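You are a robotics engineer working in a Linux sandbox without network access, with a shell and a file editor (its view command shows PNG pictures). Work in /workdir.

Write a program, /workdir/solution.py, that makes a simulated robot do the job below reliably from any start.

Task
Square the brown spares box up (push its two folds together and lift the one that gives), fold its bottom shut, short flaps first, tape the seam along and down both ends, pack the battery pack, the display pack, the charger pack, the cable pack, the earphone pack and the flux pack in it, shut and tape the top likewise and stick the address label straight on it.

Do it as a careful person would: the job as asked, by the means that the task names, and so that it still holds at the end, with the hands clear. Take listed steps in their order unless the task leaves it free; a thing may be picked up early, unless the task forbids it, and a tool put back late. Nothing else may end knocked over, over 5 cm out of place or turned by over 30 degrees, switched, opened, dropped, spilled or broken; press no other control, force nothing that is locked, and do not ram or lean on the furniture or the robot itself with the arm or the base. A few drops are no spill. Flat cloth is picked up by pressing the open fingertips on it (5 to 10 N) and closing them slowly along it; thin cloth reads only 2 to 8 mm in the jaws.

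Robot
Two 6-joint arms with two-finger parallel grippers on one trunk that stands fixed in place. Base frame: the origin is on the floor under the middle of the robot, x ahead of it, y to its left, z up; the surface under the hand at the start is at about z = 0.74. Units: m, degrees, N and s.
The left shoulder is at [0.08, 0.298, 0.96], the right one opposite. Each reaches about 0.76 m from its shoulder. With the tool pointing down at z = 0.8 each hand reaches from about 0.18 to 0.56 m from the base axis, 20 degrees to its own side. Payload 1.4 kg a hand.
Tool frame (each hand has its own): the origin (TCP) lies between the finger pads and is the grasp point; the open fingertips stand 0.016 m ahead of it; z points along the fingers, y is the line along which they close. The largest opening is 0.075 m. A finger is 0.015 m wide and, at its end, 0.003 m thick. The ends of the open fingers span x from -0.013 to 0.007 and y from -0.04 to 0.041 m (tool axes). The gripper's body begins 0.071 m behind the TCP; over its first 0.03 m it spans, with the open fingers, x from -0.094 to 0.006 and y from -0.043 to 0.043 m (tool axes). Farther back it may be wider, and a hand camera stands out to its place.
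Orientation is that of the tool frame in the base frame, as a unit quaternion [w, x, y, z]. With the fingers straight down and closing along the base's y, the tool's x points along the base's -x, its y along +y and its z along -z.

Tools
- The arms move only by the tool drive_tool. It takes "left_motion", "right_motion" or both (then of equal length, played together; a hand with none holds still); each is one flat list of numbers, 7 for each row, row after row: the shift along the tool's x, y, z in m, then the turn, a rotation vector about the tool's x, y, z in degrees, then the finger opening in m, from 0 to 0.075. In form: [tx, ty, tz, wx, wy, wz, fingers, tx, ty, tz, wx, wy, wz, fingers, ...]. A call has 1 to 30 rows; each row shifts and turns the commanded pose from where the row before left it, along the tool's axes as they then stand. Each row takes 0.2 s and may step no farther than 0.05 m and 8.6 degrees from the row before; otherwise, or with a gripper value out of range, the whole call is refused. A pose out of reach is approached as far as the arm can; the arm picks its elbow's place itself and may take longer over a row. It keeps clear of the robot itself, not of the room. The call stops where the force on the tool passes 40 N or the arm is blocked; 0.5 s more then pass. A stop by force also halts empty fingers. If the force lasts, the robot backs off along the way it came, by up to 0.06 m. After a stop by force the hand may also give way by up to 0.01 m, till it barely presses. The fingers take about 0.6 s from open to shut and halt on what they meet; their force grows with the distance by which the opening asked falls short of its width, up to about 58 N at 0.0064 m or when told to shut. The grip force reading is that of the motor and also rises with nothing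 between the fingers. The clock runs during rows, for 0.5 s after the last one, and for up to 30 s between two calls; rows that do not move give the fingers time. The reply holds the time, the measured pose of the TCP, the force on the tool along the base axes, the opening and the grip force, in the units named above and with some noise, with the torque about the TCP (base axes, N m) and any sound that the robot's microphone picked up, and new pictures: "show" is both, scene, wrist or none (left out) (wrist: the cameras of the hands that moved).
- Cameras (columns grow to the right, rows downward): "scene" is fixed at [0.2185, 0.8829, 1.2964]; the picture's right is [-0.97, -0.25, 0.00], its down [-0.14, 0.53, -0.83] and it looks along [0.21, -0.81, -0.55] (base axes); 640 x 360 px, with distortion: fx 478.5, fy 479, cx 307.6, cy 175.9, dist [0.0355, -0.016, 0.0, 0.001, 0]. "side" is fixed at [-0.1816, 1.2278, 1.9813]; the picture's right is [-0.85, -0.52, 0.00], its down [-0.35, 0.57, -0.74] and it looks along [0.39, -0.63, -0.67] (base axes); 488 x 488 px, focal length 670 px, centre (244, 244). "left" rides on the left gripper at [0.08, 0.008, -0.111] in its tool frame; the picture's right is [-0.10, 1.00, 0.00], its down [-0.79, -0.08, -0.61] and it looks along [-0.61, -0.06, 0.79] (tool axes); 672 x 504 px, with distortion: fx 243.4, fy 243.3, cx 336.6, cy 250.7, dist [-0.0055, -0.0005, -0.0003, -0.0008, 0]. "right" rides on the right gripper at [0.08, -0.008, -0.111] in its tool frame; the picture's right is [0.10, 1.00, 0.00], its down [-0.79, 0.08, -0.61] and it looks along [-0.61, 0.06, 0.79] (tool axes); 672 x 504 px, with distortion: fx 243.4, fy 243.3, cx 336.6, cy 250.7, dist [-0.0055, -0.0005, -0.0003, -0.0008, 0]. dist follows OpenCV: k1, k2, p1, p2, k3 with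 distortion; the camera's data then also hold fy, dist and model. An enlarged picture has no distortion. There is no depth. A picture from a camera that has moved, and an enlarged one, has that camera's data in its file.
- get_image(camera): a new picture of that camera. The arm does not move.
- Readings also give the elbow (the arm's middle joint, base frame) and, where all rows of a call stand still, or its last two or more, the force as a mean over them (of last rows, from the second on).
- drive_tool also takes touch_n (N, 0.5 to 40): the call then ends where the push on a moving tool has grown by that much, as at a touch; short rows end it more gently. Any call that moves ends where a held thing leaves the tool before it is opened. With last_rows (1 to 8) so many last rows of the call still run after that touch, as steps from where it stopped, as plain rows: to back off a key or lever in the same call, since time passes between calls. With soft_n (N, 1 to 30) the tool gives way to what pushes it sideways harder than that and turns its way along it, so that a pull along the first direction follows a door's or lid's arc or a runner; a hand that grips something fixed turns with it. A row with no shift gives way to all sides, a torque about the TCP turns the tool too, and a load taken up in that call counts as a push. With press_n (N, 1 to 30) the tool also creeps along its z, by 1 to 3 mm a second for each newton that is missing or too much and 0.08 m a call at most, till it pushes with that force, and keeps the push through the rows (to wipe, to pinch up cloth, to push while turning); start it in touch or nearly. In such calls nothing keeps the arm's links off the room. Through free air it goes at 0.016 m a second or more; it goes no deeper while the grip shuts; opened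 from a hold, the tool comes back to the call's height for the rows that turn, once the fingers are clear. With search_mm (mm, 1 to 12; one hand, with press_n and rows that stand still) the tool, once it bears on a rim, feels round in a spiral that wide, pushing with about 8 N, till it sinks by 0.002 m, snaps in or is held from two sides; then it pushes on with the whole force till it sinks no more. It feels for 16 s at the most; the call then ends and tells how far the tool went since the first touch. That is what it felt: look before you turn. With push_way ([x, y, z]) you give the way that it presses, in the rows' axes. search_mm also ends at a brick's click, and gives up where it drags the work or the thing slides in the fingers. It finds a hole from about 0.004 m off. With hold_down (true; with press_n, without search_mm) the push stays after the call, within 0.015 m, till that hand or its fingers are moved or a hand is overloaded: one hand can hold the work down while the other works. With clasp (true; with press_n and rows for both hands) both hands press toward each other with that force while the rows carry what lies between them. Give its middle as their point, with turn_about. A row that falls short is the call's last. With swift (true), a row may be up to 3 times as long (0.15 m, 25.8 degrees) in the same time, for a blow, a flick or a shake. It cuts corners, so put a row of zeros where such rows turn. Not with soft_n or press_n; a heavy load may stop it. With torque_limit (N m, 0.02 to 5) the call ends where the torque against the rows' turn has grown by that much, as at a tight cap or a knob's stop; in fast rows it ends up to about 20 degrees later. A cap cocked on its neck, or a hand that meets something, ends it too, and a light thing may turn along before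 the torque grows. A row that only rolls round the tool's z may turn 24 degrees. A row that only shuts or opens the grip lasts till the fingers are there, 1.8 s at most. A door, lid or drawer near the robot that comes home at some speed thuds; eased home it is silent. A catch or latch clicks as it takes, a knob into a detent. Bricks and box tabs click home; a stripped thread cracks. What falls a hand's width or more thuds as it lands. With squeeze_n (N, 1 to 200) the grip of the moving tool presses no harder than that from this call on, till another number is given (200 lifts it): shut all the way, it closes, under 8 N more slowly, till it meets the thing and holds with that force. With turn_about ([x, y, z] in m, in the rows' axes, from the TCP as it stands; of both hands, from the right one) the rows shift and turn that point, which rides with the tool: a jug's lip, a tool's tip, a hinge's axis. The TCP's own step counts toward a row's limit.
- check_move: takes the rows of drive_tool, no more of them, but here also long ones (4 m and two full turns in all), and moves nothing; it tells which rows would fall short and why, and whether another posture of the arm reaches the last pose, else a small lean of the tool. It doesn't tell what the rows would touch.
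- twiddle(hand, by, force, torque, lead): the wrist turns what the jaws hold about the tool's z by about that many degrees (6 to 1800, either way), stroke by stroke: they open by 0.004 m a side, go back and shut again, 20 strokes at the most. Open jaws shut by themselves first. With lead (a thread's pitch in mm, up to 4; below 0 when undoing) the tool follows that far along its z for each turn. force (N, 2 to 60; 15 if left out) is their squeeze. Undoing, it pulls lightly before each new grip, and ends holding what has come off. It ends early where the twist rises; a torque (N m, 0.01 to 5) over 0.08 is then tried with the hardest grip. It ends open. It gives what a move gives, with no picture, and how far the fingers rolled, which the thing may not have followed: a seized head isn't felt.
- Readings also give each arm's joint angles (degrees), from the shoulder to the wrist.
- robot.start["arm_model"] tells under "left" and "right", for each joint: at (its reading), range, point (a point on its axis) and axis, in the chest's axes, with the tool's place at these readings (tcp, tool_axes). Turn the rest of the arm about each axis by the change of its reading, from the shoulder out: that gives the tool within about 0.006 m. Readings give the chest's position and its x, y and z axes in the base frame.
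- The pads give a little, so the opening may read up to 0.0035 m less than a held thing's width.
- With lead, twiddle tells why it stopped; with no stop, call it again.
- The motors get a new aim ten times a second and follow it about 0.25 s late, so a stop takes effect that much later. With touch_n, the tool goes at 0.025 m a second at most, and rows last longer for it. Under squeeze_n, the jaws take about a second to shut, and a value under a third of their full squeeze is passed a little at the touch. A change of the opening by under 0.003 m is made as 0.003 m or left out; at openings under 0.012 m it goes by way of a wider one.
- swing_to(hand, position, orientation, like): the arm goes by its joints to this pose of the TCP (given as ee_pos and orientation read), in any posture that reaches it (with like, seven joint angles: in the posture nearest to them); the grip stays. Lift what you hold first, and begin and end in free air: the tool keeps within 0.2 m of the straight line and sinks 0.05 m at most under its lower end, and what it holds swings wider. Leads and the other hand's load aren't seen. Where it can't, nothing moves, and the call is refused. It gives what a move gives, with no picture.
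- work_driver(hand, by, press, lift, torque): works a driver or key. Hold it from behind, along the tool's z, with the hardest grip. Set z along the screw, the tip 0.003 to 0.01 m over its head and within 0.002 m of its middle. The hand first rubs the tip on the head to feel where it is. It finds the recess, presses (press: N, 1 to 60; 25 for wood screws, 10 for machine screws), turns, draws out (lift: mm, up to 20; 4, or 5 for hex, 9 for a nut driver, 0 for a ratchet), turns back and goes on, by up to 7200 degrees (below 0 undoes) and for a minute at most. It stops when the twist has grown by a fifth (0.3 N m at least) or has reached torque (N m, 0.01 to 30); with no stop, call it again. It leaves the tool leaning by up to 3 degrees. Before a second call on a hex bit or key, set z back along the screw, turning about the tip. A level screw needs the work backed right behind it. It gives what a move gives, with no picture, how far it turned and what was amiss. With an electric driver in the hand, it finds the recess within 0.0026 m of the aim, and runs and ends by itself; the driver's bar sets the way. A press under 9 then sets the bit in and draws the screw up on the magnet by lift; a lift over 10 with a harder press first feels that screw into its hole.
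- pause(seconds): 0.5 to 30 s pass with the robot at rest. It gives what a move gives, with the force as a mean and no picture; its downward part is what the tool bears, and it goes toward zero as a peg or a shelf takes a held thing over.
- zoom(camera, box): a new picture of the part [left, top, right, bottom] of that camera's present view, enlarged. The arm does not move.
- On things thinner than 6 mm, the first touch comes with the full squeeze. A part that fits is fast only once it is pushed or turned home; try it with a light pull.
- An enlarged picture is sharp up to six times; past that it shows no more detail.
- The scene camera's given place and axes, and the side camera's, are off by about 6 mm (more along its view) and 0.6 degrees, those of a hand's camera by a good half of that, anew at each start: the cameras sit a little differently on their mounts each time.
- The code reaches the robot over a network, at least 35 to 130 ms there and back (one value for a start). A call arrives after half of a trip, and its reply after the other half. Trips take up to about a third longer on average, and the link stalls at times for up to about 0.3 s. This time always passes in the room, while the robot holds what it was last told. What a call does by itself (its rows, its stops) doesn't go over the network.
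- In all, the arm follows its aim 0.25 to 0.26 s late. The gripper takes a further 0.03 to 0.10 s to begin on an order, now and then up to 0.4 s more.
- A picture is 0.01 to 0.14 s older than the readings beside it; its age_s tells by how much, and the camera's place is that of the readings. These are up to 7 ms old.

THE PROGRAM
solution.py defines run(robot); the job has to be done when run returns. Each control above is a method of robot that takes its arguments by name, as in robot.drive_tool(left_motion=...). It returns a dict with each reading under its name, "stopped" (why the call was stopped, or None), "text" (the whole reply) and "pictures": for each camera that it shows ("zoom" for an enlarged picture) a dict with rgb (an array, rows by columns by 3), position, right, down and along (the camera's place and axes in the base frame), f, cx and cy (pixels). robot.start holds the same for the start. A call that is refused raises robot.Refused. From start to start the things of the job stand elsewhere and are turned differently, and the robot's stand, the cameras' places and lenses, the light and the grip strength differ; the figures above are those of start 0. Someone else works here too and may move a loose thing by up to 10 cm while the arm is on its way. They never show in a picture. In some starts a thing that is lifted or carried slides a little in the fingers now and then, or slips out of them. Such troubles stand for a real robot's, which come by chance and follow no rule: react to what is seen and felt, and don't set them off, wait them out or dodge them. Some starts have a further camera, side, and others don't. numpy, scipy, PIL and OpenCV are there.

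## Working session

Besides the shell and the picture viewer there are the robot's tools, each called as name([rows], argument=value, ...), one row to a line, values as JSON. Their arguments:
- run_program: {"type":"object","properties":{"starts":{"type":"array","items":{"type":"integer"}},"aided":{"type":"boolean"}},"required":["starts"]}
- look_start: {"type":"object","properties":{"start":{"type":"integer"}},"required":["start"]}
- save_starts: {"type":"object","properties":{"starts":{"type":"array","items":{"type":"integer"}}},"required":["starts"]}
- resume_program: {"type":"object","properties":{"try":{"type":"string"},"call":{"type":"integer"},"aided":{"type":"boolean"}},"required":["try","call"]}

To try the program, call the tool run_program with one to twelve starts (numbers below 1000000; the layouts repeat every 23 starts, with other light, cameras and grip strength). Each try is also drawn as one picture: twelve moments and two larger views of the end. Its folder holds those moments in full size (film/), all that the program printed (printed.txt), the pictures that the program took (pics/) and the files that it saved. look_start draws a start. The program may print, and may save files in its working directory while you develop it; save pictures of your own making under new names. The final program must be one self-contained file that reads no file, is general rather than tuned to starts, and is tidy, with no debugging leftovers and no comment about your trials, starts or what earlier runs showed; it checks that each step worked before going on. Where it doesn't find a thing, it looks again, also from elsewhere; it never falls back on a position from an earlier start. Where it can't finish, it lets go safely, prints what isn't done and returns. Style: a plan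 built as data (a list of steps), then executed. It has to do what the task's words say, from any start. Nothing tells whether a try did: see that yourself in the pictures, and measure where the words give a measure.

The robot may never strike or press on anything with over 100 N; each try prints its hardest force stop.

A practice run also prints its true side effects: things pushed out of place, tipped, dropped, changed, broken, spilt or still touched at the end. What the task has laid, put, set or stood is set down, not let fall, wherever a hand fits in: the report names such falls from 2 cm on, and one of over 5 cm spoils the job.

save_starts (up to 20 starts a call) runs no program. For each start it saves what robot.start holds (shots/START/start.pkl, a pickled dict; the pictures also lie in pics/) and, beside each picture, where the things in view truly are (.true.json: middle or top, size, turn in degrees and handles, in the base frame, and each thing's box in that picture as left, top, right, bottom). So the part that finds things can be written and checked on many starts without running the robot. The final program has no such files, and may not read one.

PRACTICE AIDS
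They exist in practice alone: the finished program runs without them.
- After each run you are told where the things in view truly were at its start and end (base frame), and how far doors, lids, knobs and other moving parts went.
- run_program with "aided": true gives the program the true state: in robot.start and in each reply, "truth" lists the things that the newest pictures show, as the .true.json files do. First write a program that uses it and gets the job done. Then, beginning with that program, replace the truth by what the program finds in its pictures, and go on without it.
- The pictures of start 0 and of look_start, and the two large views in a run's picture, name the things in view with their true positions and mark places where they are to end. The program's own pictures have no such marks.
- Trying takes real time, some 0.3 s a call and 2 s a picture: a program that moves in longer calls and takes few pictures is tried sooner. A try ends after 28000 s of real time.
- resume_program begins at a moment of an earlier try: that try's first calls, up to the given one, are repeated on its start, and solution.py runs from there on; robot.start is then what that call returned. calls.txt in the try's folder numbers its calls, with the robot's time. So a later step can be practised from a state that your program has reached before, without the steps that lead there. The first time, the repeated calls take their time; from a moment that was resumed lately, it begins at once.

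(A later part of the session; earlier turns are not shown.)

```bash
cd /workdir; cat prog/b_see.py prog/c_job.py
```

```text
# ---------------------------------------------------------------- pictures

COLUMNS, ROWS = 672, 504
LENS = vec(0.08, 0.008, -0.111)
JITTER = vec(0.25, 0.25, 0.25, 0.001, 0.001, 0.001)
Fit = namedtuple('Fit', 'values spread share count shifts')


def hidden(pixels, opening):
    """Whether these pixels of a hand camera may be covered by its own gripper."""
    k = opening / OPEN
    half = np.interp(pixels[..., 1], (194, 195, 320, 365, 430, ROWS), (-1, 10 + 68 * k, 100 + 90 * k, 110 + 85 * k, 160, 100))
    aside = np.abs(pixels[..., 0] - 338)
    return (aside < half) & ((aside > 60 * k - 11) | (pixels[..., 1] > 322))


def sample(image, pixels):
    pixels = pixels.astype(np.float32)
    return cv2.remap(image, pixels[..., 0], pixels[..., 1], cv2.INTER_LINEAR)


def ramp(value, zero, one):
    return np.clip((value - zero) * (1 / (one - zero)), 0, 1)


class View:
    """A picture of a hand camera, and where it was taken."""

    def __init__(self, arm, picture):
        self.arm, self.reading = arm, arm.reading
        self.lens = picture['f'], picture.get('fy', picture['f']), picture['cx'], picture['cy'], *picture.get('dist', [0] * 4)[:4]
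        place, axes = arm.ideal().chain(arm.reading)[2:]
        self.mount = axes.T @ (picture['position'] - place), axes.T @ np.column_stack([picture[k] for k in ('right', 'down', 'along')])
        self.rgb = np.array(picture['rgb'], np.uint8)
        r, g, b = cv2.split(np.log(cv2.GaussianBlur(self.rgb.astype(np.float32), (0, 0), 0.8) + 4))
        self.logs = np.stack([r - g, g - b, np.maximum(np.maximum(r, g), b)])
        self.clear = (~hidden(np.stack(np.meshgrid(range(COLUMNS), range(ROWS)), -1), arm.width)).astype(np.uint8)
        self.shift = np.zeros(6)
        self.place = self.axes = self.basis = None
        self.locate()

    def tints(self):
        """How much redder, yellower and lighter than the table each pixel is, as logarithms."""
        return self.logs - self.arm.cast.astype(np.float32)[:, None, None]

    def tints_at(self, points):
        tints, visible = self.spread_out(cv2.merge(list(self.tints())), points)
        return tints[visible].T

    def locate(self):
        """Sets the camera's pose from the arm's calibration, and how that pose depends on it."""
        errors = self.arm.errors
        points, lines, place, axes = self.arm.chain(self.reading + errors[:6])
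        self.place = place + axes @ (self.mount[0] + errors[9:12])
        self.axes = axes @ rotation(errors[6:9]) @ self.mount[1]
        one, none = np.eye(3), np.zeros((3, 3))
        swings = (np.radians(np.cross(about, self.place - at)).T for about, at in ((lines, points), (one, points[0])))
        self.basis = np.block([[np.transpose(lines), axes, none, one, none], [next(swings), none, axes, next(swings), one]])

    def project(self, points, shift=None):
        shift = self.shift if shift is None else shift
        d = (points - self.place - shift[3:]) @ (rotation(shift[:3]) @ self.axes)
        fx, fy, cx, cy, k1, k2, p1, p2 = self.lens
        x, y = (d[..., k] / np.maximum(d[..., 2], 0.01) for k in (0, 1))
        r = np.minimum(x * x + y * y, 4)
        k = 1 + k1 * r + k2 * r * r
        return np.stack([cx + fx * (x * k + 2 * p1 * x * y + p2 * (r + 2 * x * x)),
                         cy + fy * (y * k + p1 * (r + 2 * y * y) + 2 * p2 * x * y)], -1)

    def outline(self, pixels, spacing):
        """Points on the outline of projected convex solids, each a mix of two corners, and their normals."""
        mask = np.zeros((2 * ROWS, 2 * COLUMNS), np.uint8)
        found, first = [np.zeros((0, 5))], 0
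        for corners in pixels:
            hull = cv2.convexHull(corners.astype(np.float32), returnPoints=False)[:, 0]
            cv2.fillConvexPoly(mask, np.round(np.clip(corners[hull], -3000, 3000) * 16).astype(np.int32), 1, shift=3)
            for i, j in zip(hull, np.roll(hull, -1)):
                side = corners[j] - corners[i]
                count = round(min(norm(side), 900) / spacing)
                found += [[(first + i, first + j, (k + 0.5) / count, side[1] / norm(side), -side[0] / norm(side))] for k in range(count)]
            first += len(corners)
        found = np.concatenate(found)
        if len(found):
            at, normals = mix(np.concatenate(pixels), found), found[:, 3:]
            filled = [sample(mask, 2 * (at + k * normals)[None])[0] > 0 for k in (-3, 1.2, 5)]
            framed = (at > 6).all(1) & (at < (COLUMNS - 7, ROWS - 7)).all(1)
            found = found[filled[0] & ~filled[1] & ~filled[2] & framed & (sample(self.clear, at[None])[0] > 0)]
        return found

    def seek(self, member, at, normals, reach):
        """How far along each normal a thing's colour ends, and how sure that is."""
        steps = np.arange(-reach - 4, reach + 4.1, 0.5)
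        pixels, side = at[:, None] + steps[:, None] * normals[:, None], normals[:, None, ::-1] * (1.3, -1.3)
        inside, rgb = (sum(sample(image, pixels + k * side) / np.float32(3) for k in (-1, 0, 1)) for image in (member, self.rgb))
        band, clear = cv2.blur(inside, (6, 1)), sample(self.clear, pixels)
        score = np.roll(band, 5, 1) * (1 - np.roll(band, -5, 1)) * np.roll(clear, -6, 1) * np.roll(clear, 6, 1)
        score = (score * np.exp(-0.25 * (steps / reach) ** 2))[:, 8:-8]
        slope, index = np.sum((np.roll(rgb, 1, 1) - np.roll(rgb, -1, 1)) ** 2, 2), np.arange(len(steps))
        peak = (slope * (np.abs(index - 8 - score.argmax(1)[:, None]) <= 4)).argmax(1)
        slope = slope * (np.abs(index - peak[:, None]) <= 2) + 1e-6
        return slope @ steps / slope.sum(1), score.max(1)

    def spread_out(self, image, points):
        """The image's values at a grid of points in the room, and whether each is in view."""
        pixels = self.project(points)
        return sample(image, pixels), (sample(self.clear, pixels) > 0) & ((points - self.place) @ self.axes[:, 2] > 0.02)


def mix(corners, found):
    return corners[found[:, 0].astype(int)] * (1 - found[:, 2:3]) + corners[found[:, 1].astype(int)] * found[:, 2:3]


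def align(views, model, guess, spread, colour, reaches=(22, 14, 8, 5, 3, 3), learn=False, spacing=7):
    """Fits the values of a model made of convex solids to the outline of its colour in the views.

    The cameras may shift within the doubt of the arms' calibration; with learn, that is updated.
    """
    guess, spread, n, m = vec(*guess), vec(*spread), len(guess), len(DOUBT)
    arms = list(dict.fromkeys(view.arm for view in views))
    size = n + m * len(arms) + 6 * len(views)
    maps = np.zeros((len(views), n + 6, size))
    for k, view in enumerate(views):
        a, b = n + m * arms.index(view.arm), n + m * len(arms) + 6 * k
        maps[k, :n, :n], maps[k, n:, a:a + m], maps[k, n:, b:b + 6] = np.diag(spread), view.basis @ view.arm.doubt, np.diag(JITTER)
    members, state, nudges = [colour(*view.tints()) for view in views], np.zeros(size), np.concatenate([spread, JITTER]) * 1e-3
    for reach in reaches:
        values = guess + spread * state[:n]
        solids = model(*values)
        corners = [np.concatenate(solids)] + [np.concatenate(model(*(values + d))) for d in np.diag(nudges[:n])]
        slopes, misses, sure = [np.zeros((0, size))], [[]], [[]]
        for view, member, own in zip(views, members, maps):
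            shift = own[n:] @ state
            pixels = [view.project(c, shift) for c in corners] + [view.project(corners[0], shift + d) for d in np.diag(nudges[n:])]
            found = view.outline(np.split(pixels[0], np.cumsum([len(s) for s in solids])[:-1]), spacing)
            if len(found):
                offset, score = view.seek(member, mix(pixels[0], found), found[:, 3:], reach)
                slope = np.array([(mix(p - pixels[0], found) * found[:, 3:]).sum(1) for p in pixels[1:]]).T / nudges
                slopes, misses, sure = slopes + [slope @ own], misses + [-offset], sure + [score]
        slopes, misses, sure = np.concatenate(slopes), np.concatenate(misses), np.concatenate(sure) > 0.35
        change = np.zeros(size)
        for k in range(8):
            weights = sure / (1 + ((misses + slopes @ change) / max(reach * 0.8 ** k / 2, 0.8)) ** 2) ** 2 / (2 + reach ** 2 / 4)
            normal = slopes.T @ (slopes * weights[:, None]) + np.eye(size)
            change = -np.linalg.solve(normal, slopes.T @ (weights * misses) + state)
        state = state + change
    good, left = sure & (np.abs(misses + slopes @ change) < 1.6), np.linalg.inv(normal)
    if learn:
        for k, arm in enumerate(arms):
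            part = slice(n + m * k, n + m * k + m)
            arm.correct(arm.doubt @ state[part], arm.doubt @ np.linalg.cholesky(left[part, part]))
        for view, shift in zip(views, state[n + m * len(arms):].reshape(-1, 6) * JITTER):
            view.shift = shift
            view.locate()
    return Fit(guess + spread * state[:n], spread * np.sqrt(np.diag(left)[:n]), good.sum() / max(len(good), 1), good.sum(), maps[:, n:] @ state)


class Viewpoints:
    """A stock of postures of one arm, above the table and on its own side, to look from."""

    def __init__(self, arm):
        angles = np.random.default_rng(0).uniform((-25, -25, 45, -10, 40, -110), (60, 80, 150, 82, 140, 110), (120000, 6))
        hull, (places, axes) = arm.hull(angles), arm.forward(angles, LENS * (1, arm.side, 1))
        low, high, wrist = (hull * (1, arm.side, 1)).min(1), hull.max(1), arm.chain(angles)[0][3]
        safe = (low > (0.17, 0.03, LOW_CLEAR)).all(1) & (low[:, 2] < 1.17) & (high[:, 0] < 0.54) & (axes[:, 2, 2] < -0.6)
        safe &= (hull[..., 1].min(1) > -0.37) & (wrist[:, 1] > -0.31) & (wrist[:, 1] * arm.side > 0.07)
        mount = np.column_stack([(-0.1 * arm.side, 1, 0), (-0.79, -0.08 * arm.side, -0.61), (-0.61, -0.06 * arm.side, 0.79)])
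        self.arm, self.angles, self.places, self.axes, self.low = arm, angles[safe], places[safe], axes[safe] @ mount, low[safe, 2]

    def missed(self, points):
        """For each posture, the share of the points that its camera would not see."""
        d = (points[None] - self.places[:, None]) @ self.axes
        pixels = (336, 251) + 243 * d[..., :2] / np.maximum(d[..., 2:], 0.01)
        framed = (pixels > 25).all(2) & (pixels < (COLUMNS - 25, ROWS - 25)).all(2)
        return 1 - (framed & ~hidden(pixels + (0, 18), self.arm.opening + 0.012) & ~hidden(pixels, 0)).mean(1)

    def best(self, points, floor, stand=None, avoid=()):
        """A near posture that shows the points, from about this stand and unlike the ones to avoid."""
        cost = 20 * self.missed(points) + np.abs(self.angles - self.arm.wanted).max(1) / 150 + 100 * (self.low < floor)
        cost += 4 * np.linalg.norm(self.places - points.mean(0), axis=1)
        if stand is not None:
            cost += 8 * np.linalg.norm(self.places - stand, axis=1)
        for angles in avoid:
            cost += 4 * np.exp(-np.sum(((self.angles - angles) / (15, 25, 30, 25, 30, 70)) ** 2, 1) / 2)
        return self.angles[cost.argmin()]


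# ---------------------------------------------------------------- shapes and colours

LENGTH, WIDTH, HALF, FLAP, CARD = 0.22, 0.15, 0.048, 0.076, 0.004
CUBE = np.array([(i, j, k) for i in (0, 1) for j in (0, 1) for k in (0, 1)], float)


def block(corner, a, b, c):
    return corner + CUBE @ np.array([a, b, c])


def tube(shear, flaps):
    """Walls and flaps: x along the length, z toward the end with the first four of the eight flaps."""
    x, y = X * LENGTH / 2, heading(shear) * WIDTH / 2
    corners, solids = [-x - y, x - y, x + y, y - x], []
    for k in range(4):
        p, q = corners[k], corners[(k + 1) % 4]
        along = unit(q - p)
        out, half, slot = cross(along, Z), HALF - CARD * (k % 2), 0.001 + 0.003 * (k % 2)
        solids.append(block(p - half * Z, q - p, out * CARD, 2 * half * Z))
        for end, fold in ((Z, flaps[k]), (-Z, flaps[4 + k])):
            face = out * cos(fold) + end * sin(fold)
            solids.append(block(p + slot * along + half * end + (out - face) * CARD / 2, q - p - 2 * slot * along,
                                face * CARD, (end * cos(fold) - out * sin(fold)) * FLAP))
    return np.array(solids)


def lying_tube(x, y, yaw, shear, flaps=(0,) * 8):
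    u = heading(yaw)
    return tube(shear, flaps) @ np.array([u, Z, cross(u, Z)]) + vec(x, y, TABLE + CARD + WIDTH / 2 * sin(shear))


def box_shape(middle, flaps, x, y, yaw, shear):
    """The box standing with its middle at that height, or without one lying on a long wall."""
    return list(lying_tube(x, y, yaw, shear, flaps)) if middle is None else placed(tube(shear, flaps), x, y, yaw, middle)


CARD_TINT, GRIPPER_TINT = vec(0.163, 0.165, -0.3), vec(-0.04, -0.12, -1.5)


def brown(red, yellow, light):
    return ramp(red + yellow, 0.1, 0.22) * ramp(red, 0.02, 0.09) * ramp(red + yellow, 0.8, 0.6)


def cream(red, yellow, light):
    return ramp(cv2.magnitude(red, yellow), 0.1, 0.05) * ramp(light, -0.8, -0.5)


def blue(red, yellow, light):
    return ramp(yellow, -0.18, -0.3) * ramp(red, -0.06, -0.14)


def black(red, yellow, light):
    return ramp(light, -0.45, -0.8) * ramp(cv2.magnitude(red + 0.05, yellow + 0.12), 0.25, 0.15)


def white(red, yellow, light):
    return ramp(cv2.magnitude(red + 0.05, yellow + 0.15), 0.1, 0.05) * ramp(light, -0.5, -0.2)


def orange(red, yellow, light):
    return ramp(red, 0.18, 0.28) * ramp(yellow, 0, 0.15) * ramp(yellow / np.maximum(red, 0.1), 3, 2)


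def green(red, yellow, light):
    return ramp(red, -0.1, -0.2) * ramp(yellow, -0.24, -0.14)


def purple(red, yellow, light):
    return ramp(yellow, -0.18, -0.3) * ramp(red, -0.07, -0.01)


def scarlet(red, yellow, light):
    return ramp(red - np.maximum(yellow, 0), 0.15, 0.4)


def printed(colour):
    """A colour together with the white print on it."""
    def both(red, yellow, light):
        return np.maximum(colour(red, yellow, light), ramp(cv2.magnitude(red, yellow), 0.07, 0.13) * (1 - brown(red, yellow, light)) * ramp(light, -0.9, -0.6))
    return both


Pack = namedtuple('Pack', 'width length height colour')
PACKS = {'battery': Pack(0.05, 0.07, 0.022, blue), 'display': Pack(0.05, 0.068, 0.024, black),
         'charger': Pack(0.046, 0.06, 0.036, white), 'cable': Pack(0.042, 0.072, 0.028, orange),
         'earphone': Pack(0.048, 0.056, 0.03, green), 'flux': Pack(0.042, 0.042, 0.032, purple)}


def placed(solids, x, y, yaw, z=TABLE):
    return [solid @ rotation(-yaw * Z) + vec(x, y, z) for solid in solids]


def brick(x0, x1, y0, y1, z0, z1):
    return block(vec(x0, y0, z0), (x1 - x0) * X, (y1 - y0) * Y, (z1 - z0) * Z)


def disc(x, y, radius, z0, z1):
    return np.array([vec(x, y, z) + radius * heading(yaw) for z in (z0, z1) for yaw in range(0, 360, 15)])


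def pack_shape(pack):
    """Only the top of the white pack differs enough from the table."""
    return [brick(-pack.width / 2, pack.width / 2, -pack.length / 2, pack.length / 2, (pack.height - 0.001) * (pack.colour is white), pack.height)]


GUN_SHAPE = [np.vstack([brick(-0.149, -0.021, -0.03, -0.008, 0.017, 0.041), brick(-0.149, -0.021, -0.026, -0.012, 0.013, 0.045)]),
             disc(0.039, 0.0083, 0.038, 0.054, 0.055)]
GUN_OUTLINE = [GUN_SHAPE[0], disc(0.039, 0.0075, 0.055, 0, 0.055), brick(-0.02, 0.154, -0.063, -0.005, 0, 0.055)]
LABEL_SHAPE = [brick(-0.0382, 0.0382, -0.0574, 0.0574, 0.0755, 0.0758)]

CELL = 0.004
GRID = np.stack(np.meshgrid(np.arange(0.1, 0.9, CELL), np.arange(-0.7, 0.75, CELL), 0.0, indexing='ij'), -1)[:, :, 0]


def plan_view(views, colour, z):
    """The mean of a colour over the views, on a level plane."""
    total = seen = 0
    for view in views:
        values, visible = view.spread_out(colour(*view.tints()), GRID + z * Z)
        weight = visible * ramp(np.linalg.norm(GRID + z * Z - view.place, axis=2) / (view.place[2] - z), 3.5, 1.5)
        total, seen = total + values * weight, seen + weight
    return (total / np.maximum(seen, 0.3)).astype(np.float32)


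def cells(points):
    """Places as the columns and rows of a plan view."""
    return (np.asarray(points)[..., :2] - GRID[0, 0, :2])[..., ::-1] / CELL


def cell_of(point):
    return tuple(np.clip(np.round(cells(point)[::-1]).astype(int), 0, np.array(GRID.shape[:2]) - 1))


def distance_to(mask):
    return cv2.distanceTransform((~mask).astype(np.uint8), cv2.DIST_L2, 5) * CELL


def range_from(point):
    return np.linalg.norm(GRID - level(point, 0), axis=2)


def footprint(solids, margin=0.0, shape=GRID.shape[:2]):
    """The cells of a plan view that lie under the solids."""
    mask = np.zeros(shape, np.uint8)
    for solid in solids:
        cv2.fillConvexPoly(mask, cv2.convexHull(np.round(cells(solid) * 8).astype(np.int32)), 1, shift=3)
    return distance_to(mask > 0) <= margin


def route(toll, prize, start):
    """The cheapest way from the start, with a toll for each cell passed and a price for ending there."""
    far, toll = prize.astype(np.float32), toll.astype(np.float32)
    for _ in range(250):
        for kernel, length in ((cv2.MORPH_CROSS, 1), (cv2.MORPH_RECT, 1.42)):
            far = np.minimum(far, cv2.erode(far, cv2.getStructuringElement(kernel, (3, 3))) + toll * np.float32(length))
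    way = [cell_of(start)]
    while far[way[-1]] < prize[way[-1]] - 0.1 and len(way) < 400:
        i, j = way[-1]
        way.append(min(((i + a, j + b) for a in (-1, 0, 1) for b in (-1, 0, 1) if a or b),
                       key=lambda cell: far[cell] + toll[i, j] * np.hypot(cell[0] - i, cell[1] - j)))
    return np.array([GRID[cell] for cell in way])


def find_shape(image, shape, yaws):
    """The place and yaw at which a shape stands out most in a plan view, and how much."""
    half, best = int(np.linalg.norm(np.concatenate(shape) * FLAT, axis=1).max() / CELL) + 6, (-1,)
    for yaw in yaws:
        inner, outer = (footprint(placed(shape, *GRID[half, half, :2], yaw), margin, (2 * half + 1,) * 2) for margin in (0, 0.016))
        rim = outer & ~inner
        score = cv2.filter2D(image, -1, inner / inner.sum() - 0.6 * rim / rim.sum(), borderType=cv2.BORDER_CONSTANT)
        cell = np.unravel_index(score.argmax(), score.shape)
        best = max(best, (score[cell], *GRID[cell][:2], yaw))
    return vec(*best[1:]), best[0]


def find_edge(image, places, inward, half):
    """The one of these places where a straight edge of the image's bright part lies, and the way inward."""
    def contrast(line):
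        place, way = line
        points = place + np.linspace(-half, half, 80)[:, None] * cross(Z, way)
        return np.diff(sample(image, cells([points - 0.008 * way, points + 0.008 * way])), axis=0).sum()
    return max(((place, heading(inward + turn)) for place in places for turn in range(-10, 11)), key=contrast)


def patch(x0, x1, y0, y1, z=TABLE):
    return np.array([(x, y, z) for x in np.linspace(x0, x1, 4) for y in np.linspace(y0, y1, 4)])


# ---------------------------------------------------------------- the job


class Job:
    """What is known about the things on the table, and the ways to look at them."""

    def __init__(self, robot):
        self.body = Body(robot)
        self.left, self.right = self.arms = self.body.arms
        self.stock = {arm: Viewpoints(arm) for arm in self.arms}
        self.survey = []
        self.box = self.middle = None
        self.flaps, self.floor = np.zeros(8), LOW_CLEAR

    def box_outline(self):
        return box_shape(self.middle, self.flaps, *self.box)

    def picture(self, arm):
        return View(arm, self.body.call('get_image', camera=arm.name)['pictures'][arm.name])

    def look(self, targets, avoid=(), floor=None):
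        """Takes each hand to where it sees its points, and a picture there."""
        floor = floor or self.floor
        self.body.rise(*targets, height=floor + 0.01)
        self.body.swing({arm: self.stock[arm].best(points, floor, avoid=[view.reading for view in avoid if view.arm is arm])
                         for arm, points in targets.items()}, floor)
        return [self.picture(arm) for arm in targets]

    def hover(self, goals):
        return self.body.hover(goals, self.floor + 0.01)

    def rise(self, *arms):
        return self.body.rise(*arms, height=self.floor + 0.01)

    def park(self, *arms):
        """Takes the hands up and out to their own sides."""
        if arms:
            self.hover({arm: Goal(vec(0.3, 0.28 * arm.side, 0.98), frame(0.35 * X - Z, -X)) for arm in arms})

    def sight(self, arm, shape, colour, pose, yaws, region):
        """Looks at a thing where it was last seen, and farther round if it is not there."""
        views = []
        for reach in (0.04, 0.13, 0.13, 0.3):
            around = patch(-reach, reach, -reach, reach) + level(pose, 0)
            for _ in range(2):
                views += self.look({arm: around}, views)
            found = find(views, shape, colour, region & (range_from(pose) < reach + 0.16), yaws)
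            if found is not None:
                return found
        raise Trouble('it is not where it was')


def balance(views, measure, tint):
    """Sets each camera's colour cast so that what is measured in its views has this tint, as a rule."""
    for arm in {view.arm for view in views}:
        arm.cast = arm.cast + np.median(np.hstack([measure(view).reshape(3, -1) for view in views if view.arm is arm]), 1) - tint


def find(views, shape, colour, region, yaws):
    """The place and yaw of a thing that lies on the table within the region, or None."""
    low, high = np.concatenate(shape).min(0), np.concatenate(shape).max(0)
    body = printed(colour) if low[2] == 0 else colour
    image = plan_view(views, body, TABLE + high[2]) * region
    if body is not colour:
        tinted = cv2.GaussianBlur(plan_view(views, colour, TABLE + high[2] / 2), (0, 0), 0.015 / CELL)
        image = image * plan_view(views, body, TABLE + 0.003) * ramp(tinted, 0.05, 0.25)
    for _ in range(3):
        guess, score = find_shape(image, shape, yaws)
        turns = (0, 90) if 0 < abs((high - low) @ (X - Y)) < 0.035 else (0,)
        fit = max((align(views, lambda *pose: placed(shape, *pose), guess + turn * Z, (0.015, 0.015, 20), body, (20, 14, 8, 5, 3, 3), spacing=4)
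                   for turn in turns), key=lambda fit: fit.share)
        log('find', colour.__name__, guess, score, fit.values, fit.share, fit.count)
        if score > 0.15 and fit.share > 0.6 and fit.count > 15:
            return fit.values
        image = image * ~footprint(placed(shape, *guess), 0.01)
    return None


def calibrate(job):
    """Finds the flat box, and from many views of it the errors of the joints and camera mounts."""
    for arm in job.arms:
        arm.opening = 0
    views, middle = [], patch(0.2, 0.66, -0.26, 0.3)
    for _ in range(2):
        views += job.look({arm: middle for arm in job.arms}, views, CLEAR)
    balance(views, lambda view: view.tints()[:, 440:500, 300:400], GRIPPER_TINT)
    rough = find_shape(plan_view(views, brown, TABLE + 0.008), lying_tube(0, 0, 0, 2), range(-150, 30, 4))[0]
    fit = align(views, lying_tube, (*rough, 2), (0.02, 0.02, 5, 0.01), brown, (30, 22, 14, 8, 5, 3, 3))
    log('rough', rough, fit[:4])
    corners = lying_tube(*fit.values).reshape(-1, 3)
    corners = corners[cv2.convexHull(corners[:, :2].astype(np.float32), returnPoints=False)[:, 0]]
    for k in range(10):
        ends = {arm: corners[corners[:, 1] * arm.side > fit.values[1] * arm.side] for arm in job.arms}
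        views += job.look({arm: corners if k < 5 else ends[arm] for arm in job.arms}, views)
    inside = placed([patch(-0.15, 0.15, -0.09, 0.09, 0.008)], *fit.values[:3])[0][None]
    balance(views, lambda view: view.tints_at(inside), CARD_TINT)
    fit = align(views, lying_tube, fit.values, (0.02, 0.02, 5, 0.01), brown, (30, 22, 14, 8, 5))
    fit = align(views, lying_tube, fit.values, (1e-4, 1e-4, 0.02, 0.01), brown, (30, 22, 14, 8, 5, 3, 3), learn=True)
    log('fine', fit[:4])
    job.survey, job.box = views, fit.values


def fixtures(job, top):
    """The cells that are off the table or under something that is not to be moved."""
    movable = [placed(pack_shape(PACKS[name]), *pose)[0] for name, pose in job.packs.items()]
    taken = (top < 0.6) & ~footprint([*movable, *lying_tube(*job.box), *placed(GUN_OUTLINE, *job.gun)], 0.025) & job.table
    return ~job.table | (GRID[..., 1] > 0.6) | (cv2.morphologyEx(taken.astype(np.uint8), cv2.MORPH_OPEN, np.ones((11, 11))) > 0)


def survey(job):
    """Looks over the table till its edges, the tape gun, the label and all packs are found."""
    views, sides = [], {job.left: patch(0.2, 0.75, 0.05, 0.6), job.right: patch(0.22, 0.78, -0.5, 0)}
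    for _ in range(3):
        for _ in range(3):
            views += job.look(sides, views, CLEAR)
        seen = job.survey + views
        top = plan_view(seen, cream, TABLE)
        near, way = find_edge(top, [vec(x, 0, 0) for x in np.arange(0.11, 0.48, 0.002)], 0, 0.42)
        side, left = find_edge(top, [near + 0.3 * way + y * Y for y in np.arange(-0.64, -0.3, 0.002)], 90, 0.27)
        job.edge, job.wall, job.depth = near[0], side[1], (GRID - near) @ way
        job.table = (job.depth > 0) & (job.depth < 0.65) & ((GRID - side) @ left > 0)
        job.gun = find(seen, GUN_SHAPE, scarlet, job.table & (GRID[..., 1] < 0.1), range(-180, 180, 8))
        job.label = find(seen, LABEL_SHAPE, white, job.table & (GRID[..., 1] < job.wall + 0.26), range(-180, 0, 10))
        if job.gun is not None and job.label is not None:
            job.loose = job.table & (job.depth < 0.5) & (GRID[..., 1] > job.wall + 0.25) & (GRID[..., 1] < 0.66)
            job.loose &= ~footprint(placed(GUN_SHAPE, *job.gun), 0.04)
            job.packs = {name: find(seen, pack_shape(pack), pack.colour, job.loose, range(0, 180, 15)) for name, pack in PACKS.items()}
            log('survey', job.edge, job.wall, job.gun, job.label, job.packs)
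            if all(pose is not None for pose in job.packs.values()):
                job.fixed = fixtures(job, top)
                return
        job.survey = []
    raise Trouble('the tape gun, the label or a pack was not found')
```

```bash
cd /workdir; cat prog/d_packs.py prog/e_square.py
```

```text
# ---------------------------------------------------------------- moving the packs

BEAM, DRAG_REACH, PACK_TILT, PACK_DEPTH = 0.17, 0.65, 9, 0.009


def pack_solid(name, pose):
    return placed(pack_shape(PACKS[name]._replace(colour=None)), *pose)[0]


def locate_pack(job, name):
    pose, pack = job.packs[name], PACKS[name]
    others = footprint([pack_solid(*other) for other in job.packs.items() if other[0] != name])
    job.packs[name] = job.sight(job.left if pose[1] > -0.03 else job.right, pack_shape(pack), pack.colour, pose,
                                range(0, 180, 15), job.loose & ~others)
    return job.packs[name]


def grasp_offset(name):
    """A pack is held off its middle, toward the wall that it will lie at, so that the hand fits in the box."""
    return min(0.017, PACKS[name].length / 2 - 0.01)


def pack_grasp(name, pose, turn, tilt):
    x = heading(pose[2] + turn)
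    return Goal(level(pose, TABLE + PACKS[name].height - PACK_DEPTH) + grasp_offset(name) * x, frame(sin(tilt) * x - cos(tilt) * Z, x))


def raised(goal, height):
    return goal._replace(place=goal.place + height * Z)


def reachable(arm, goal, margin=3):
    """Whether the arm gets to the goal and a little above it, clear of the robot's trunk."""
    return min(arm.margin(goal), arm.margin(raised(goal, 0.03))) > margin and arm.hull(arm.solve(goal))[:, 0].min() > BEAM


def find_grasp(arm, name, pose, tilts=(9, 3, 15, -3, -9, 21, -15)):
    """The turn and tilt with which the arm can take a pack by its width, or None."""
    turns = (90, -90) if PACKS[name].length > PACKS[name].width else (90, -90, 0, 180)
    for tilt in tilts:
        good = [turn for turn in turns if reachable(arm, pack_grasp(name, pose, turn, tilt))]
        if good:
            return min(good, key=lambda turn: abs(arm.solve(pack_grasp(name, pose, turn, tilt))[5])), tilt
    return None


def obstacles(job, name):
    """Everything that a pack could run into."""
    solids = [pack_solid(*other) for other in job.packs.items() if other[0] != name]
    return footprint(solids + placed(GUN_OUTLINE, *job.gun) + job.box_outline()) | job.fixed


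def holds(arm, name):
    return -0.007 < arm.width - PACKS[name].width < 0.004


def pick_up(job, name, turn, tilt):
    """Takes a pack from the table with the left hand. False if it is not held."""
    body, arm = job.body, job.left
    goal = pack_grasp(name, job.packs[name], turn, tilt)._replace(opening=PACKS[name].width + 0.022)
    if job.hover({arm: goal}) and body.reach(arm, raised(goal, 0.022), 0.03) < 0.01 and body.reach(arm, goal) < 0.006:
        rep('pick', arm)
        if body.grip(arm, 0, squeeze_n=14) and holds(arm, name):
            body.move({arm: raised(goal, 0.03)._replace(opening=0)}, 0.015)
            if holds(arm, name) and job.rise(arm) and holds(arm, name):
                return True
    body.grip(arm, goal.opening, squeeze_n=200)
    job.rise(arm)
    return False


def set_down(job, name, pose, turn, tilt):
    body, arm, goal = job.body, job.left, pack_grasp(name, pose, turn, tilt)
    job.hover({arm: goal})
    if holds(arm, name):
        body.move({arm: raised(goal, 0.02)})
        body.move({arm: raised(goal, -0.002)}, 0.008)
    body.grip(arm, PACKS[name].width + 0.018, squeeze_n=200)
    job.rise(arm)
    job.packs[name] = pose


def free_place(job, name, zone, turn, tilt):
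    """A pose outside the zone where the held pack can be set down and taken up again, or None."""
    room = distance_to(obstacles(job, name) | ~job.loose)
    barred = (room < 0.052) | (distance_to(zone) < 0.054) | (range_from(job.left.shoulder) > 0.49)
    cost = np.abs(GRID[..., 0] - 0.3) - 0.3 * np.minimum(GRID[..., 1], 0.5) - 6 * np.minimum(room, 0.07) + 9 * barred
    for _ in range(12):
        cell = np.unravel_index(cost.argmin(), cost.shape)
        if cost[cell] > 5:
            break
        for roll in (60, -60, 90, -90, 30, -30, 0):
            pose = vec(*GRID[cell][:2], yaw_of(job.left.shoulder - GRID[cell]) + roll - turn)
            if all(reachable(job.left, pack_grasp(name, pose, turn, angle), 6) for angle in (tilt, PACK_TILT)):
                return pose
        cost += 9 * (range_from(GRID[cell]) < 0.02)
    return None


def drag_way(job, name, zone):
    """A way for a pack out of the zone, if possible to where the left hand can take it."""
    taken, outline = obstacles(job, name), footprint([pack_solid(name, (*GRID[14, 14, :2], job.packs[name][2]))], 0, (29, 29))
    gap = distance_to(cv2.dilate(taken.astype(np.uint8), outline.astype(np.uint8)) > 0)
    reach = [range_from(arm.shoulder) for arm in job.arms]
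    toll = 1 + 12 * ramp(gap, 0.02, 0) + 40 * (gap == 0) + 1000 * ((distance_to(job.fixed) < 0.025) | (np.minimum(*reach) > DRAG_REACH))
    prize = 80 * (reach[0] > 0.455) + 100 * reach[0] + 150 * ramp(gap, 0.03, 0.01) + 1e5 * ((distance_to(zone) < 0.054) | (reach[0] > DRAG_REACH))
    return route(toll, prize + 1000 * (GRID[..., 0] < 0.23), job.packs[name])


def slide(body, paths, press):
    """Presses fingertips on something and takes it along their paths."""
    body.move({arm: path[0] for arm, path in paths.items()}, 0.006)
    pressed = {}
    for arm, path in paths.items():
        pulls = [0.45 * (b.place - a.place) / max(norm(b.place - a.place), 0.005) for a, b in zip(path, path[1:])]
        pressed[arm] = [goal._replace(force=press * (pull - Z)) for goal, pull in zip(path[:1] + path + path[-1:], [0, 0] + pulls + pulls[-1:])]
    body.play(pressed)
    body.move({arm: path[-1]._replace(place=arm.at()) for arm, path in paths.items()}, rows=2)


def drag(job, name, way):
    """Slides a pack along a way, or as far along it as one arm reaches, with a fingertip on its top."""
    parts = {arm: way[np.cumprod(np.linalg.norm((way - arm.shoulder) * FLAT, axis=1) < DRAG_REACH + 0.035) > 0] for arm in job.arms}
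    arm = max(parts, key=lambda arm: len(parts[arm]))
    way = parts[arm]
    if len(way) < 2:
        raise Trouble(f'the {name} pack is out of reach')
    places = way[np.linspace(0, len(way) - 1, len(way) // 3 + 2).astype(int)] + (TABLE + PACKS[name].height) * Z
    paths = [[Goal(p, arm.lean(p + 0.015 * Z, -Z, side * cross(Z, p - arm.shoulder)), 0) for p in places] for side in (-arm.side, arm.side)]
    path = max(paths, key=lambda path: min(min(arm.margin(goal) for goal in path), 3))
    log('way', way[::max(len(way) // 5, 1), :2], way[-1])
    job.park(*(other for other in job.arms if other is not arm and other.at()[1] * other.side < 0.2))
    if job.hover({arm: path[0]}) and job.body.move({arm: raised(path[0], 0.015)}):
        slide(job.body, {arm: path}, 7)
        rep('dragged', arm)
        job.packs[name] = vec(*arm.at()[:2], job.packs[name][2])
    job.rise(arm)


def clear_zone(job, zone):
    """Moves the packs out of a part of the table."""
    misses = dict.fromkeys(PACKS, 0)
    for _ in range(20):
        inside = [name for name, pose in job.packs.items() if (footprint([pack_solid(name, pose)]) & zone).any()]
        if not inside:
            return
        name = min(inside, key=lambda name: norm(job.packs[name][:2] - job.left.shoulder[:2]))
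        if not (footprint([pack_solid(name, locate_pack(job, name))]) & zone).any():
            continue
        grasp = find_grasp(job.left, name, job.packs[name])
        place = grasp and free_place(job, name, zone, *grasp)
        log('clear', name, job.packs[name], grasp, place)
        if place is None or misses[name] % 3 == 2:
            drag(job, name, drag_way(job, name, zone))
        elif pick_up(job, name, *grasp):
            set_down(job, name, place, *grasp)
        misses[name] += 1
        locate_pack(job, name)
        log('now', job.packs[name], DEV['T'].get(name + ' pack', {}).get('centre'), DEV['T'].get(name + ' pack', {}).get('tilt'))
    raise Trouble('the packs are still in the way')


# ---------------------------------------------------------------- squaring the box up

FOLD = (LENGTH + WIDTH) / 2
STILTS, UPRIGHT = TABLE + FLAP + HALF, TABLE + CARD / 2 + HALF
CROSSWISE, FOR_TAPE = (0.41, 0.02, -80), (0.455, -0.01, -31)


def flat_place(job):
    """Where the flat box is best opened: well on the table, with room for a finger beside the tape gun."""
    taken = footprint(placed(GUN_OUTLINE, *job.gun))
    for y in np.arange(-0.01, 0.15, 0.005):
        pose = vec(max(0.38, job.edge + 0.1), y, -87)
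        if not (taken & footprint(placed([brick(-FOLD, FOLD, -0.125, 0.125, 0, 0), brick(0, FOLD + 0.03, -0.04, 0.04, 0, 0)], *pose), 0.012)).any():
            break
    return pose


def work_zone(job):
    """The part of the table that the box and the hands need."""
    target = flat_place(job)
    swept = [solid for pose in np.linspace(job.box[:3], target, 6)[1:] for solid in lying_tube(*pose, 2)]
    return footprint(swept, 0.008) | (range_from(level(target, 0) - (FOLD + 0.02) * heading(target[2])) < 0.065) | (GRID[..., 1] < 0.23)


def make_room(job):
    clear_zone(job, work_zone(job))


def locate_lying(job, shear=2):
    """Measures the place, yaw and shear of the box while it lies on a long wall."""
    views, guess = [], vec(*job.box[:3], shear)
    for attempt in range(3):
        corners = lying_tube(*guess).reshape(-1, 3)[::7]
        for _ in range(1 + attempt):
            views += job.look({arm: corners if attempt == 0 else patch(0.2, 0.66, -0.26, 0.3) for arm in job.arms}, views)
        if attempt:
            guess[:3] = find_shape(plan_view(views, brown, TABLE + 0.008), lying_tube(0, 0, 0, 2), range(-150, 30, 4))[0]
        fits = [align(views, lying_tube, guess + vec(0, 0, 0, more), (0.02, 0.02, 5, 15), brown, (40, 30, 22, 14, 8, 5, 3, 3))
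                for more in ((0,) if shear == 2 else (0, -20, 20, 2 - shear))]
        fit = max(fits, key=lambda fit: fit.share)
        log('lying', fit.values, fit.share, fit.count, state(2))
        if fit.share > 0.6:
            job.box = fit.values
            return job.box
    raise Trouble('the box is not to be seen')


def slide_flat(job):
    """Slides the flat box to its place with a fingertip of each hand."""
    target = flat_place(job)
    for _ in range(6):
        pose = locate_lying(job)[:3]
        change = target - pose
        if norm(change[:2]) < 0.015 and abs(change[2]) < 5:
            return
        change *= min(1, 40 / max(abs(change[2]), 1))
        paths = {arm: [] for arm in job.arms}
        for k in np.linspace(0, 1, int(norm(change[:2]) / 0.012 + abs(change[2]) / 5) + 3):
            for arm in job.arms:
                out = heading(90 * arm.side + (k - 0.5) * change[2])
                place = level(pose + k * change, TABLE + 0.009) + 0.095 * out
                paths[arm].append(Goal(place, arm.lean(place, 0.25 * X - Z - 0.4 * out, -X), 0))
        if job.hover({arm: path[0] for arm, path in paths.items()}) and job.body.move({arm: raised(path[0], 0.015) for arm, path in paths.items()}):
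            slide(job.body, paths, 5)
            job.box[:3] = pose + change
        job.rise(*job.arms)
    raise Trouble('the flat box does not slide')


def folds(job):
    """The box's left fold and its hinge on the table, and the ways along and across it."""
    x, y, yaw, shear = job.box
    u = heading(yaw)
    middle = vec(x, y, TABLE + CARD) - WIDTH / 2 * cos(shear) * u
    return middle - LENGTH / 2 * u, middle + LENGTH / 2 * u, u, cross(Z, u)


def stop_at_fold(fold, u, v):
    """The left fingertip as a stop at the left fold."""
    return Goal(level(fold, TABLE) - 0.004 * u, frame(sin(42) * u - cos(42) * Z + 0.1 * v, -v), 0)


def shifted(goal, by, **changes):
    return goal._replace(place=goal.place + by, **changes)


def touch_down(job, goals):
    """Brings fingertips down on the table, and tells how high it is to each of them."""
    job.hover(goals)
    job.body.move({arm: raised(goal, 0.015) for arm, goal in goals.items()})
    job.body.move({arm: raised(goal, -0.004) for arm, goal in goals.items()}, 0.005)
    return [np.clip(arm.at()[2] - TABLE, -0.005, 0.005) for arm in goals]


def crack(job):
    """Pushes the two folds together and lifts the right one as it gives, till the end walls are upright."""
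    body, left, right = job.body, job.left, job.right
    fold, hinge, u, v = folds(job)
    stop, push = stop_at_fold(fold, u, v), Goal(level(hinge, TABLE) + (WIDTH + 0.005) * u, frame(0.08 * v - Z, -v), 0)
    ground = touch_down(job, {left: shifted(stop, -0.014 * u), right: shifted(push, 0.014 * u)})
    stop, push = raised(stop, ground[0]), raised(push, ground[1] + 0.003)
    body.move({left: shifted(stop, 0.002 * Z - 0.014 * u), right: shifted(push, 0.001 * Z + 0.014 * u)}, rows=2)
    body.move({left: raised(stop, 0.001), right: push}, 0.005)

    def squeeze(angle, force, rows=2):
        place = hinge + (WIDTH + 0.003) * (cos(angle) * u + sin(angle) * Z) + (ground[1] - 0.004) * Z
        way = unit(place - stop.place)
        return body.move({left: stop._replace(force=force * (way @ u) * u - (4 + 0.3 * force) * Z),
                          right: push._replace(place=place, force=0.4 * Z - force * way)}, rows=rows)

    squeeze(1, 6)
    squeeze(12, 6, 4)
    span = norm(right.at() - left.at())
    for force in (12, 16, 19, 22, 25, 28, 31, 31):
        squeeze(np.interp(force, (12, 22), (14, 22)), force, 3)
        rep(f'F{force} {(span - norm(right.at() - left.at())) * 1000:.1f}', right); peek()
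        if norm(right.at() - left.at()) < span - 0.002 - 0.00056 * force:
            break
    extra, angle = 0, 12
    for _ in range(16):
        reach = right.at() - (left.at() - stop.place) @ u * u - hinge
        last, angle = angle, atan(reach[2] + 0.004, reach @ u)
        if angle > 92 or angle < 10:
            break
        extra = np.clip(extra + 0.15 * (10 - (angle - last)), -3, 8)
        squeeze(angle + 10, np.interp(angle, (14, 25, 60, 95), (force, 0.6 * force, 6, 5)) + extra)
        log('arc', angle, norm(reach), extra)
    body.pause(3)
    for back in np.arange(angle - 10, 35, -12):
        squeeze(back, np.interp(back, (30, 60, 90), (-6, 0, 2)))
    body.move({left: shifted(stop, 0.004 * Z - 0.01 * u), right: push._replace(place=right.at() + 0.03 * u)})
    body.move({left: shifted(stop, 0.05 * Z - 0.04 * u)})
    job.rise(left, right)
    job.box[:2] += (WIDTH / 2 * (cos(45) - 1) * u)[:2]
    job.box[3] = 45


def overbend(job, most):
    """Takes the raised fold between two fingers and bends the walls past square, since they spring back."""
    body, left, right = job.body, job.left, job.right
    fold, hinge, u, v = folds(job)

    def notch(angle, force=0, slope=None, off=0):
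        tilt = np.interp(angle, (0, 90, 145), (45, 40, 22))
        corner = hinge + WIDTH * (cos(angle) * u + sin(angle) * Z) + 0.0035 * (u + Z)
        upper = corner - 0.033 * (cos(tilt) + sin(tilt) / np.tan(np.radians(max(angle, 90 - tilt)))) * u
        place, way = upper + 0.0165 * (cos(tilt) * u - sin(tilt) * Z), unit(corner - fold)
        way = way if slope is None else cos(slope) * u + sin(slope) * Z
        return Goal(place + off * way, right.lean(place, 0.15 * v - cos(tilt) * Z - sin(tilt) * u, -v), 0.03, -force * way)

    stop, start = stop_at_fold(fold, u, v), job.box[3]
    job.hover({right: notch(start, off=0.05)})
    stop = raised(stop, touch_down(job, {left: shifted(stop, -0.014 * u)})[0])
    body.move({left: shifted(stop, 0.002 * Z - 0.014 * u), right: notch(start, off=0.04)}, rows=2)
    body.move({left: raised(stop, 0.001), right: notch(start, off=0.012)}, 0.008)
    body.move({left: stop._replace(force=-5 * Z), right: notch(start, 2)}, 0.006)
    rep('nest'); peek()
    angles = np.arange(start, 108, 4)
    body.play({left: [stop._replace(force=3 * u - 7 * Z)] * len(angles), right: [notch(angle, 4.5) for angle in angles]})
    rep('108'); peek()
    body.move({right: notch(108, 7, 62)}, rows=2)
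    body.move({left: shifted(stop, 0.003 * Z - 0.005 * u)})
    body.move({left: shifted(stop, 0.1 * Z - 0.15 * u)}, 0.025)
    rep('free'); peek()
    body.play({right: [notch(angle, 6, 62) for angle in np.linspace(108, most, 12)]})
    rep('most', right); peek()
    zoom(hinge, 0.3)
    body.pause(9)
    peek()
    body.play({right: [notch(angle, np.interp(angle, (90, most), (0, 4)), 62) for angle in np.linspace(most, 88, 12)]
               + [notch(88, off=off) for off in (0.02, 0.04)]})
    job.rise(left, right)
    job.box[:2] += (WIDTH / 2 * (cos(90) - cos(start)) * u)[:2]
    job.box[3] = 90


def square_up(job):
    most = 140
    for _ in range(6):
        if job.box[3] < 25:
            job.floor = LOW_CLEAR
            slide_flat(job)
            job.floor = 0.92
            crack(job)
        else:
            overbend(job, most)
            most += 4
        if locate_lying(job, job.box[3])[3] > 84:
            return
    raise Trouble('the box does not stay square')


def clasp(job, middle, yaw, gap=0.0, force=0.0):
    """Goals for the two shut hands against the end walls."""
    u, goals = heading(yaw), {}
    for arm in job.arms:
        inward = arm.side * u
        place = middle - (LENGTH / 2 + CARD + gap) * inward
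        goals[arm] = Goal(place, arm.lean(place, 0.68 * inward - 0.7 * Z + 0.22 * cross(Z, u), cross(u, Z)), 0, force * inward)
    return goals


def take_between(job, middle, yaw, force):
    job.hover(clasp(job, middle, yaw, 0.035))
    job.body.move(clasp(job, middle, yaw, 0.014))
    job.body.move(clasp(job, middle, yaw), 0.005)
    job.body.move(clasp(job, middle, yaw, 0, force), rows=3)


def let_go(job, middle, yaw):
    job.body.move(clasp(job, middle, yaw, 0.004), rows=2)
    job.body.move(clasp(job, middle, yaw, 0.035), 0.012)
    job.rise(*job.arms)


def stand_up(job):
    """Lifts the open box between two fingertips, off its middle, so that it swings bottom up."""
    x, y, yaw, _ = job.box
    pivot = vec(x, y, TABLE + CARD + WIDTH / 2) - 0.033 * heading(yaw + 90)
    take_between(job, pivot, yaw, 4)
    rep('clasp')
    job.body.move(clasp(job, pivot + 0.12 * Z, yaw, 0, 4), 0.01)
    peek('up')
    middle = level(site(job, *CROSSWISE), STILTS + 0.033) + max(y - 0.17, 0) * Y
    job.body.move(clasp(job, middle + 0.035 * Z, -80, 0, 4.5), 0.012)
    peek('over')
    job.body.move(clasp(job, middle - 0.003 * Z, -80, 0, 4.5), 0.008)
    peek('down')
    job.floor = 1.0
    let_go(job, middle, -80)
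    peek()
    job.box, job.middle = vec(*middle[:2], -80, 90), STILTS
    locate_box(job)


def locate_box(job, *others):
    """Measures the place, yaw and shear of the squared box. The others are ways (middle, flaps) in which it may also stand."""
    views, guess = [], job.box
    for attempt in range(3):
        corners = np.concatenate(job.box_outline())[::7]
        for _ in range(2):
            views += job.look({arm: corners for arm in job.arms}, views)
        if attempt:
            image = plan_view(views, brown, TABLE) * plan_view(views, brown, TABLE + 0.09) * (range_from(job.box) < 0.25)
            guess = vec(*find_shape(image, tube(90, [90] * 8), job.box[2] + np.arange(-40, 41, 8))[0], job.box[3])
        fits = [(align(views, partial(box_shape, *stance), guess, (0.02, 0.02, 8, 8), brown, (40, 30, 22, 14, 8, 5, 3, 3)), stance)
                for stance in ((job.middle, job.flaps), *others)]
        fit, stance = max(fits, key=lambda pair: pair[0].share)
        log('standing', fit.values, [f.share for f, _ in fits], fit.count, state(2))
        if fit.share > 0.6:
            job.box, (job.middle, job.flaps) = fit.values, stance
            return job.box
    raise Trouble('the box is not to be seen')
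```

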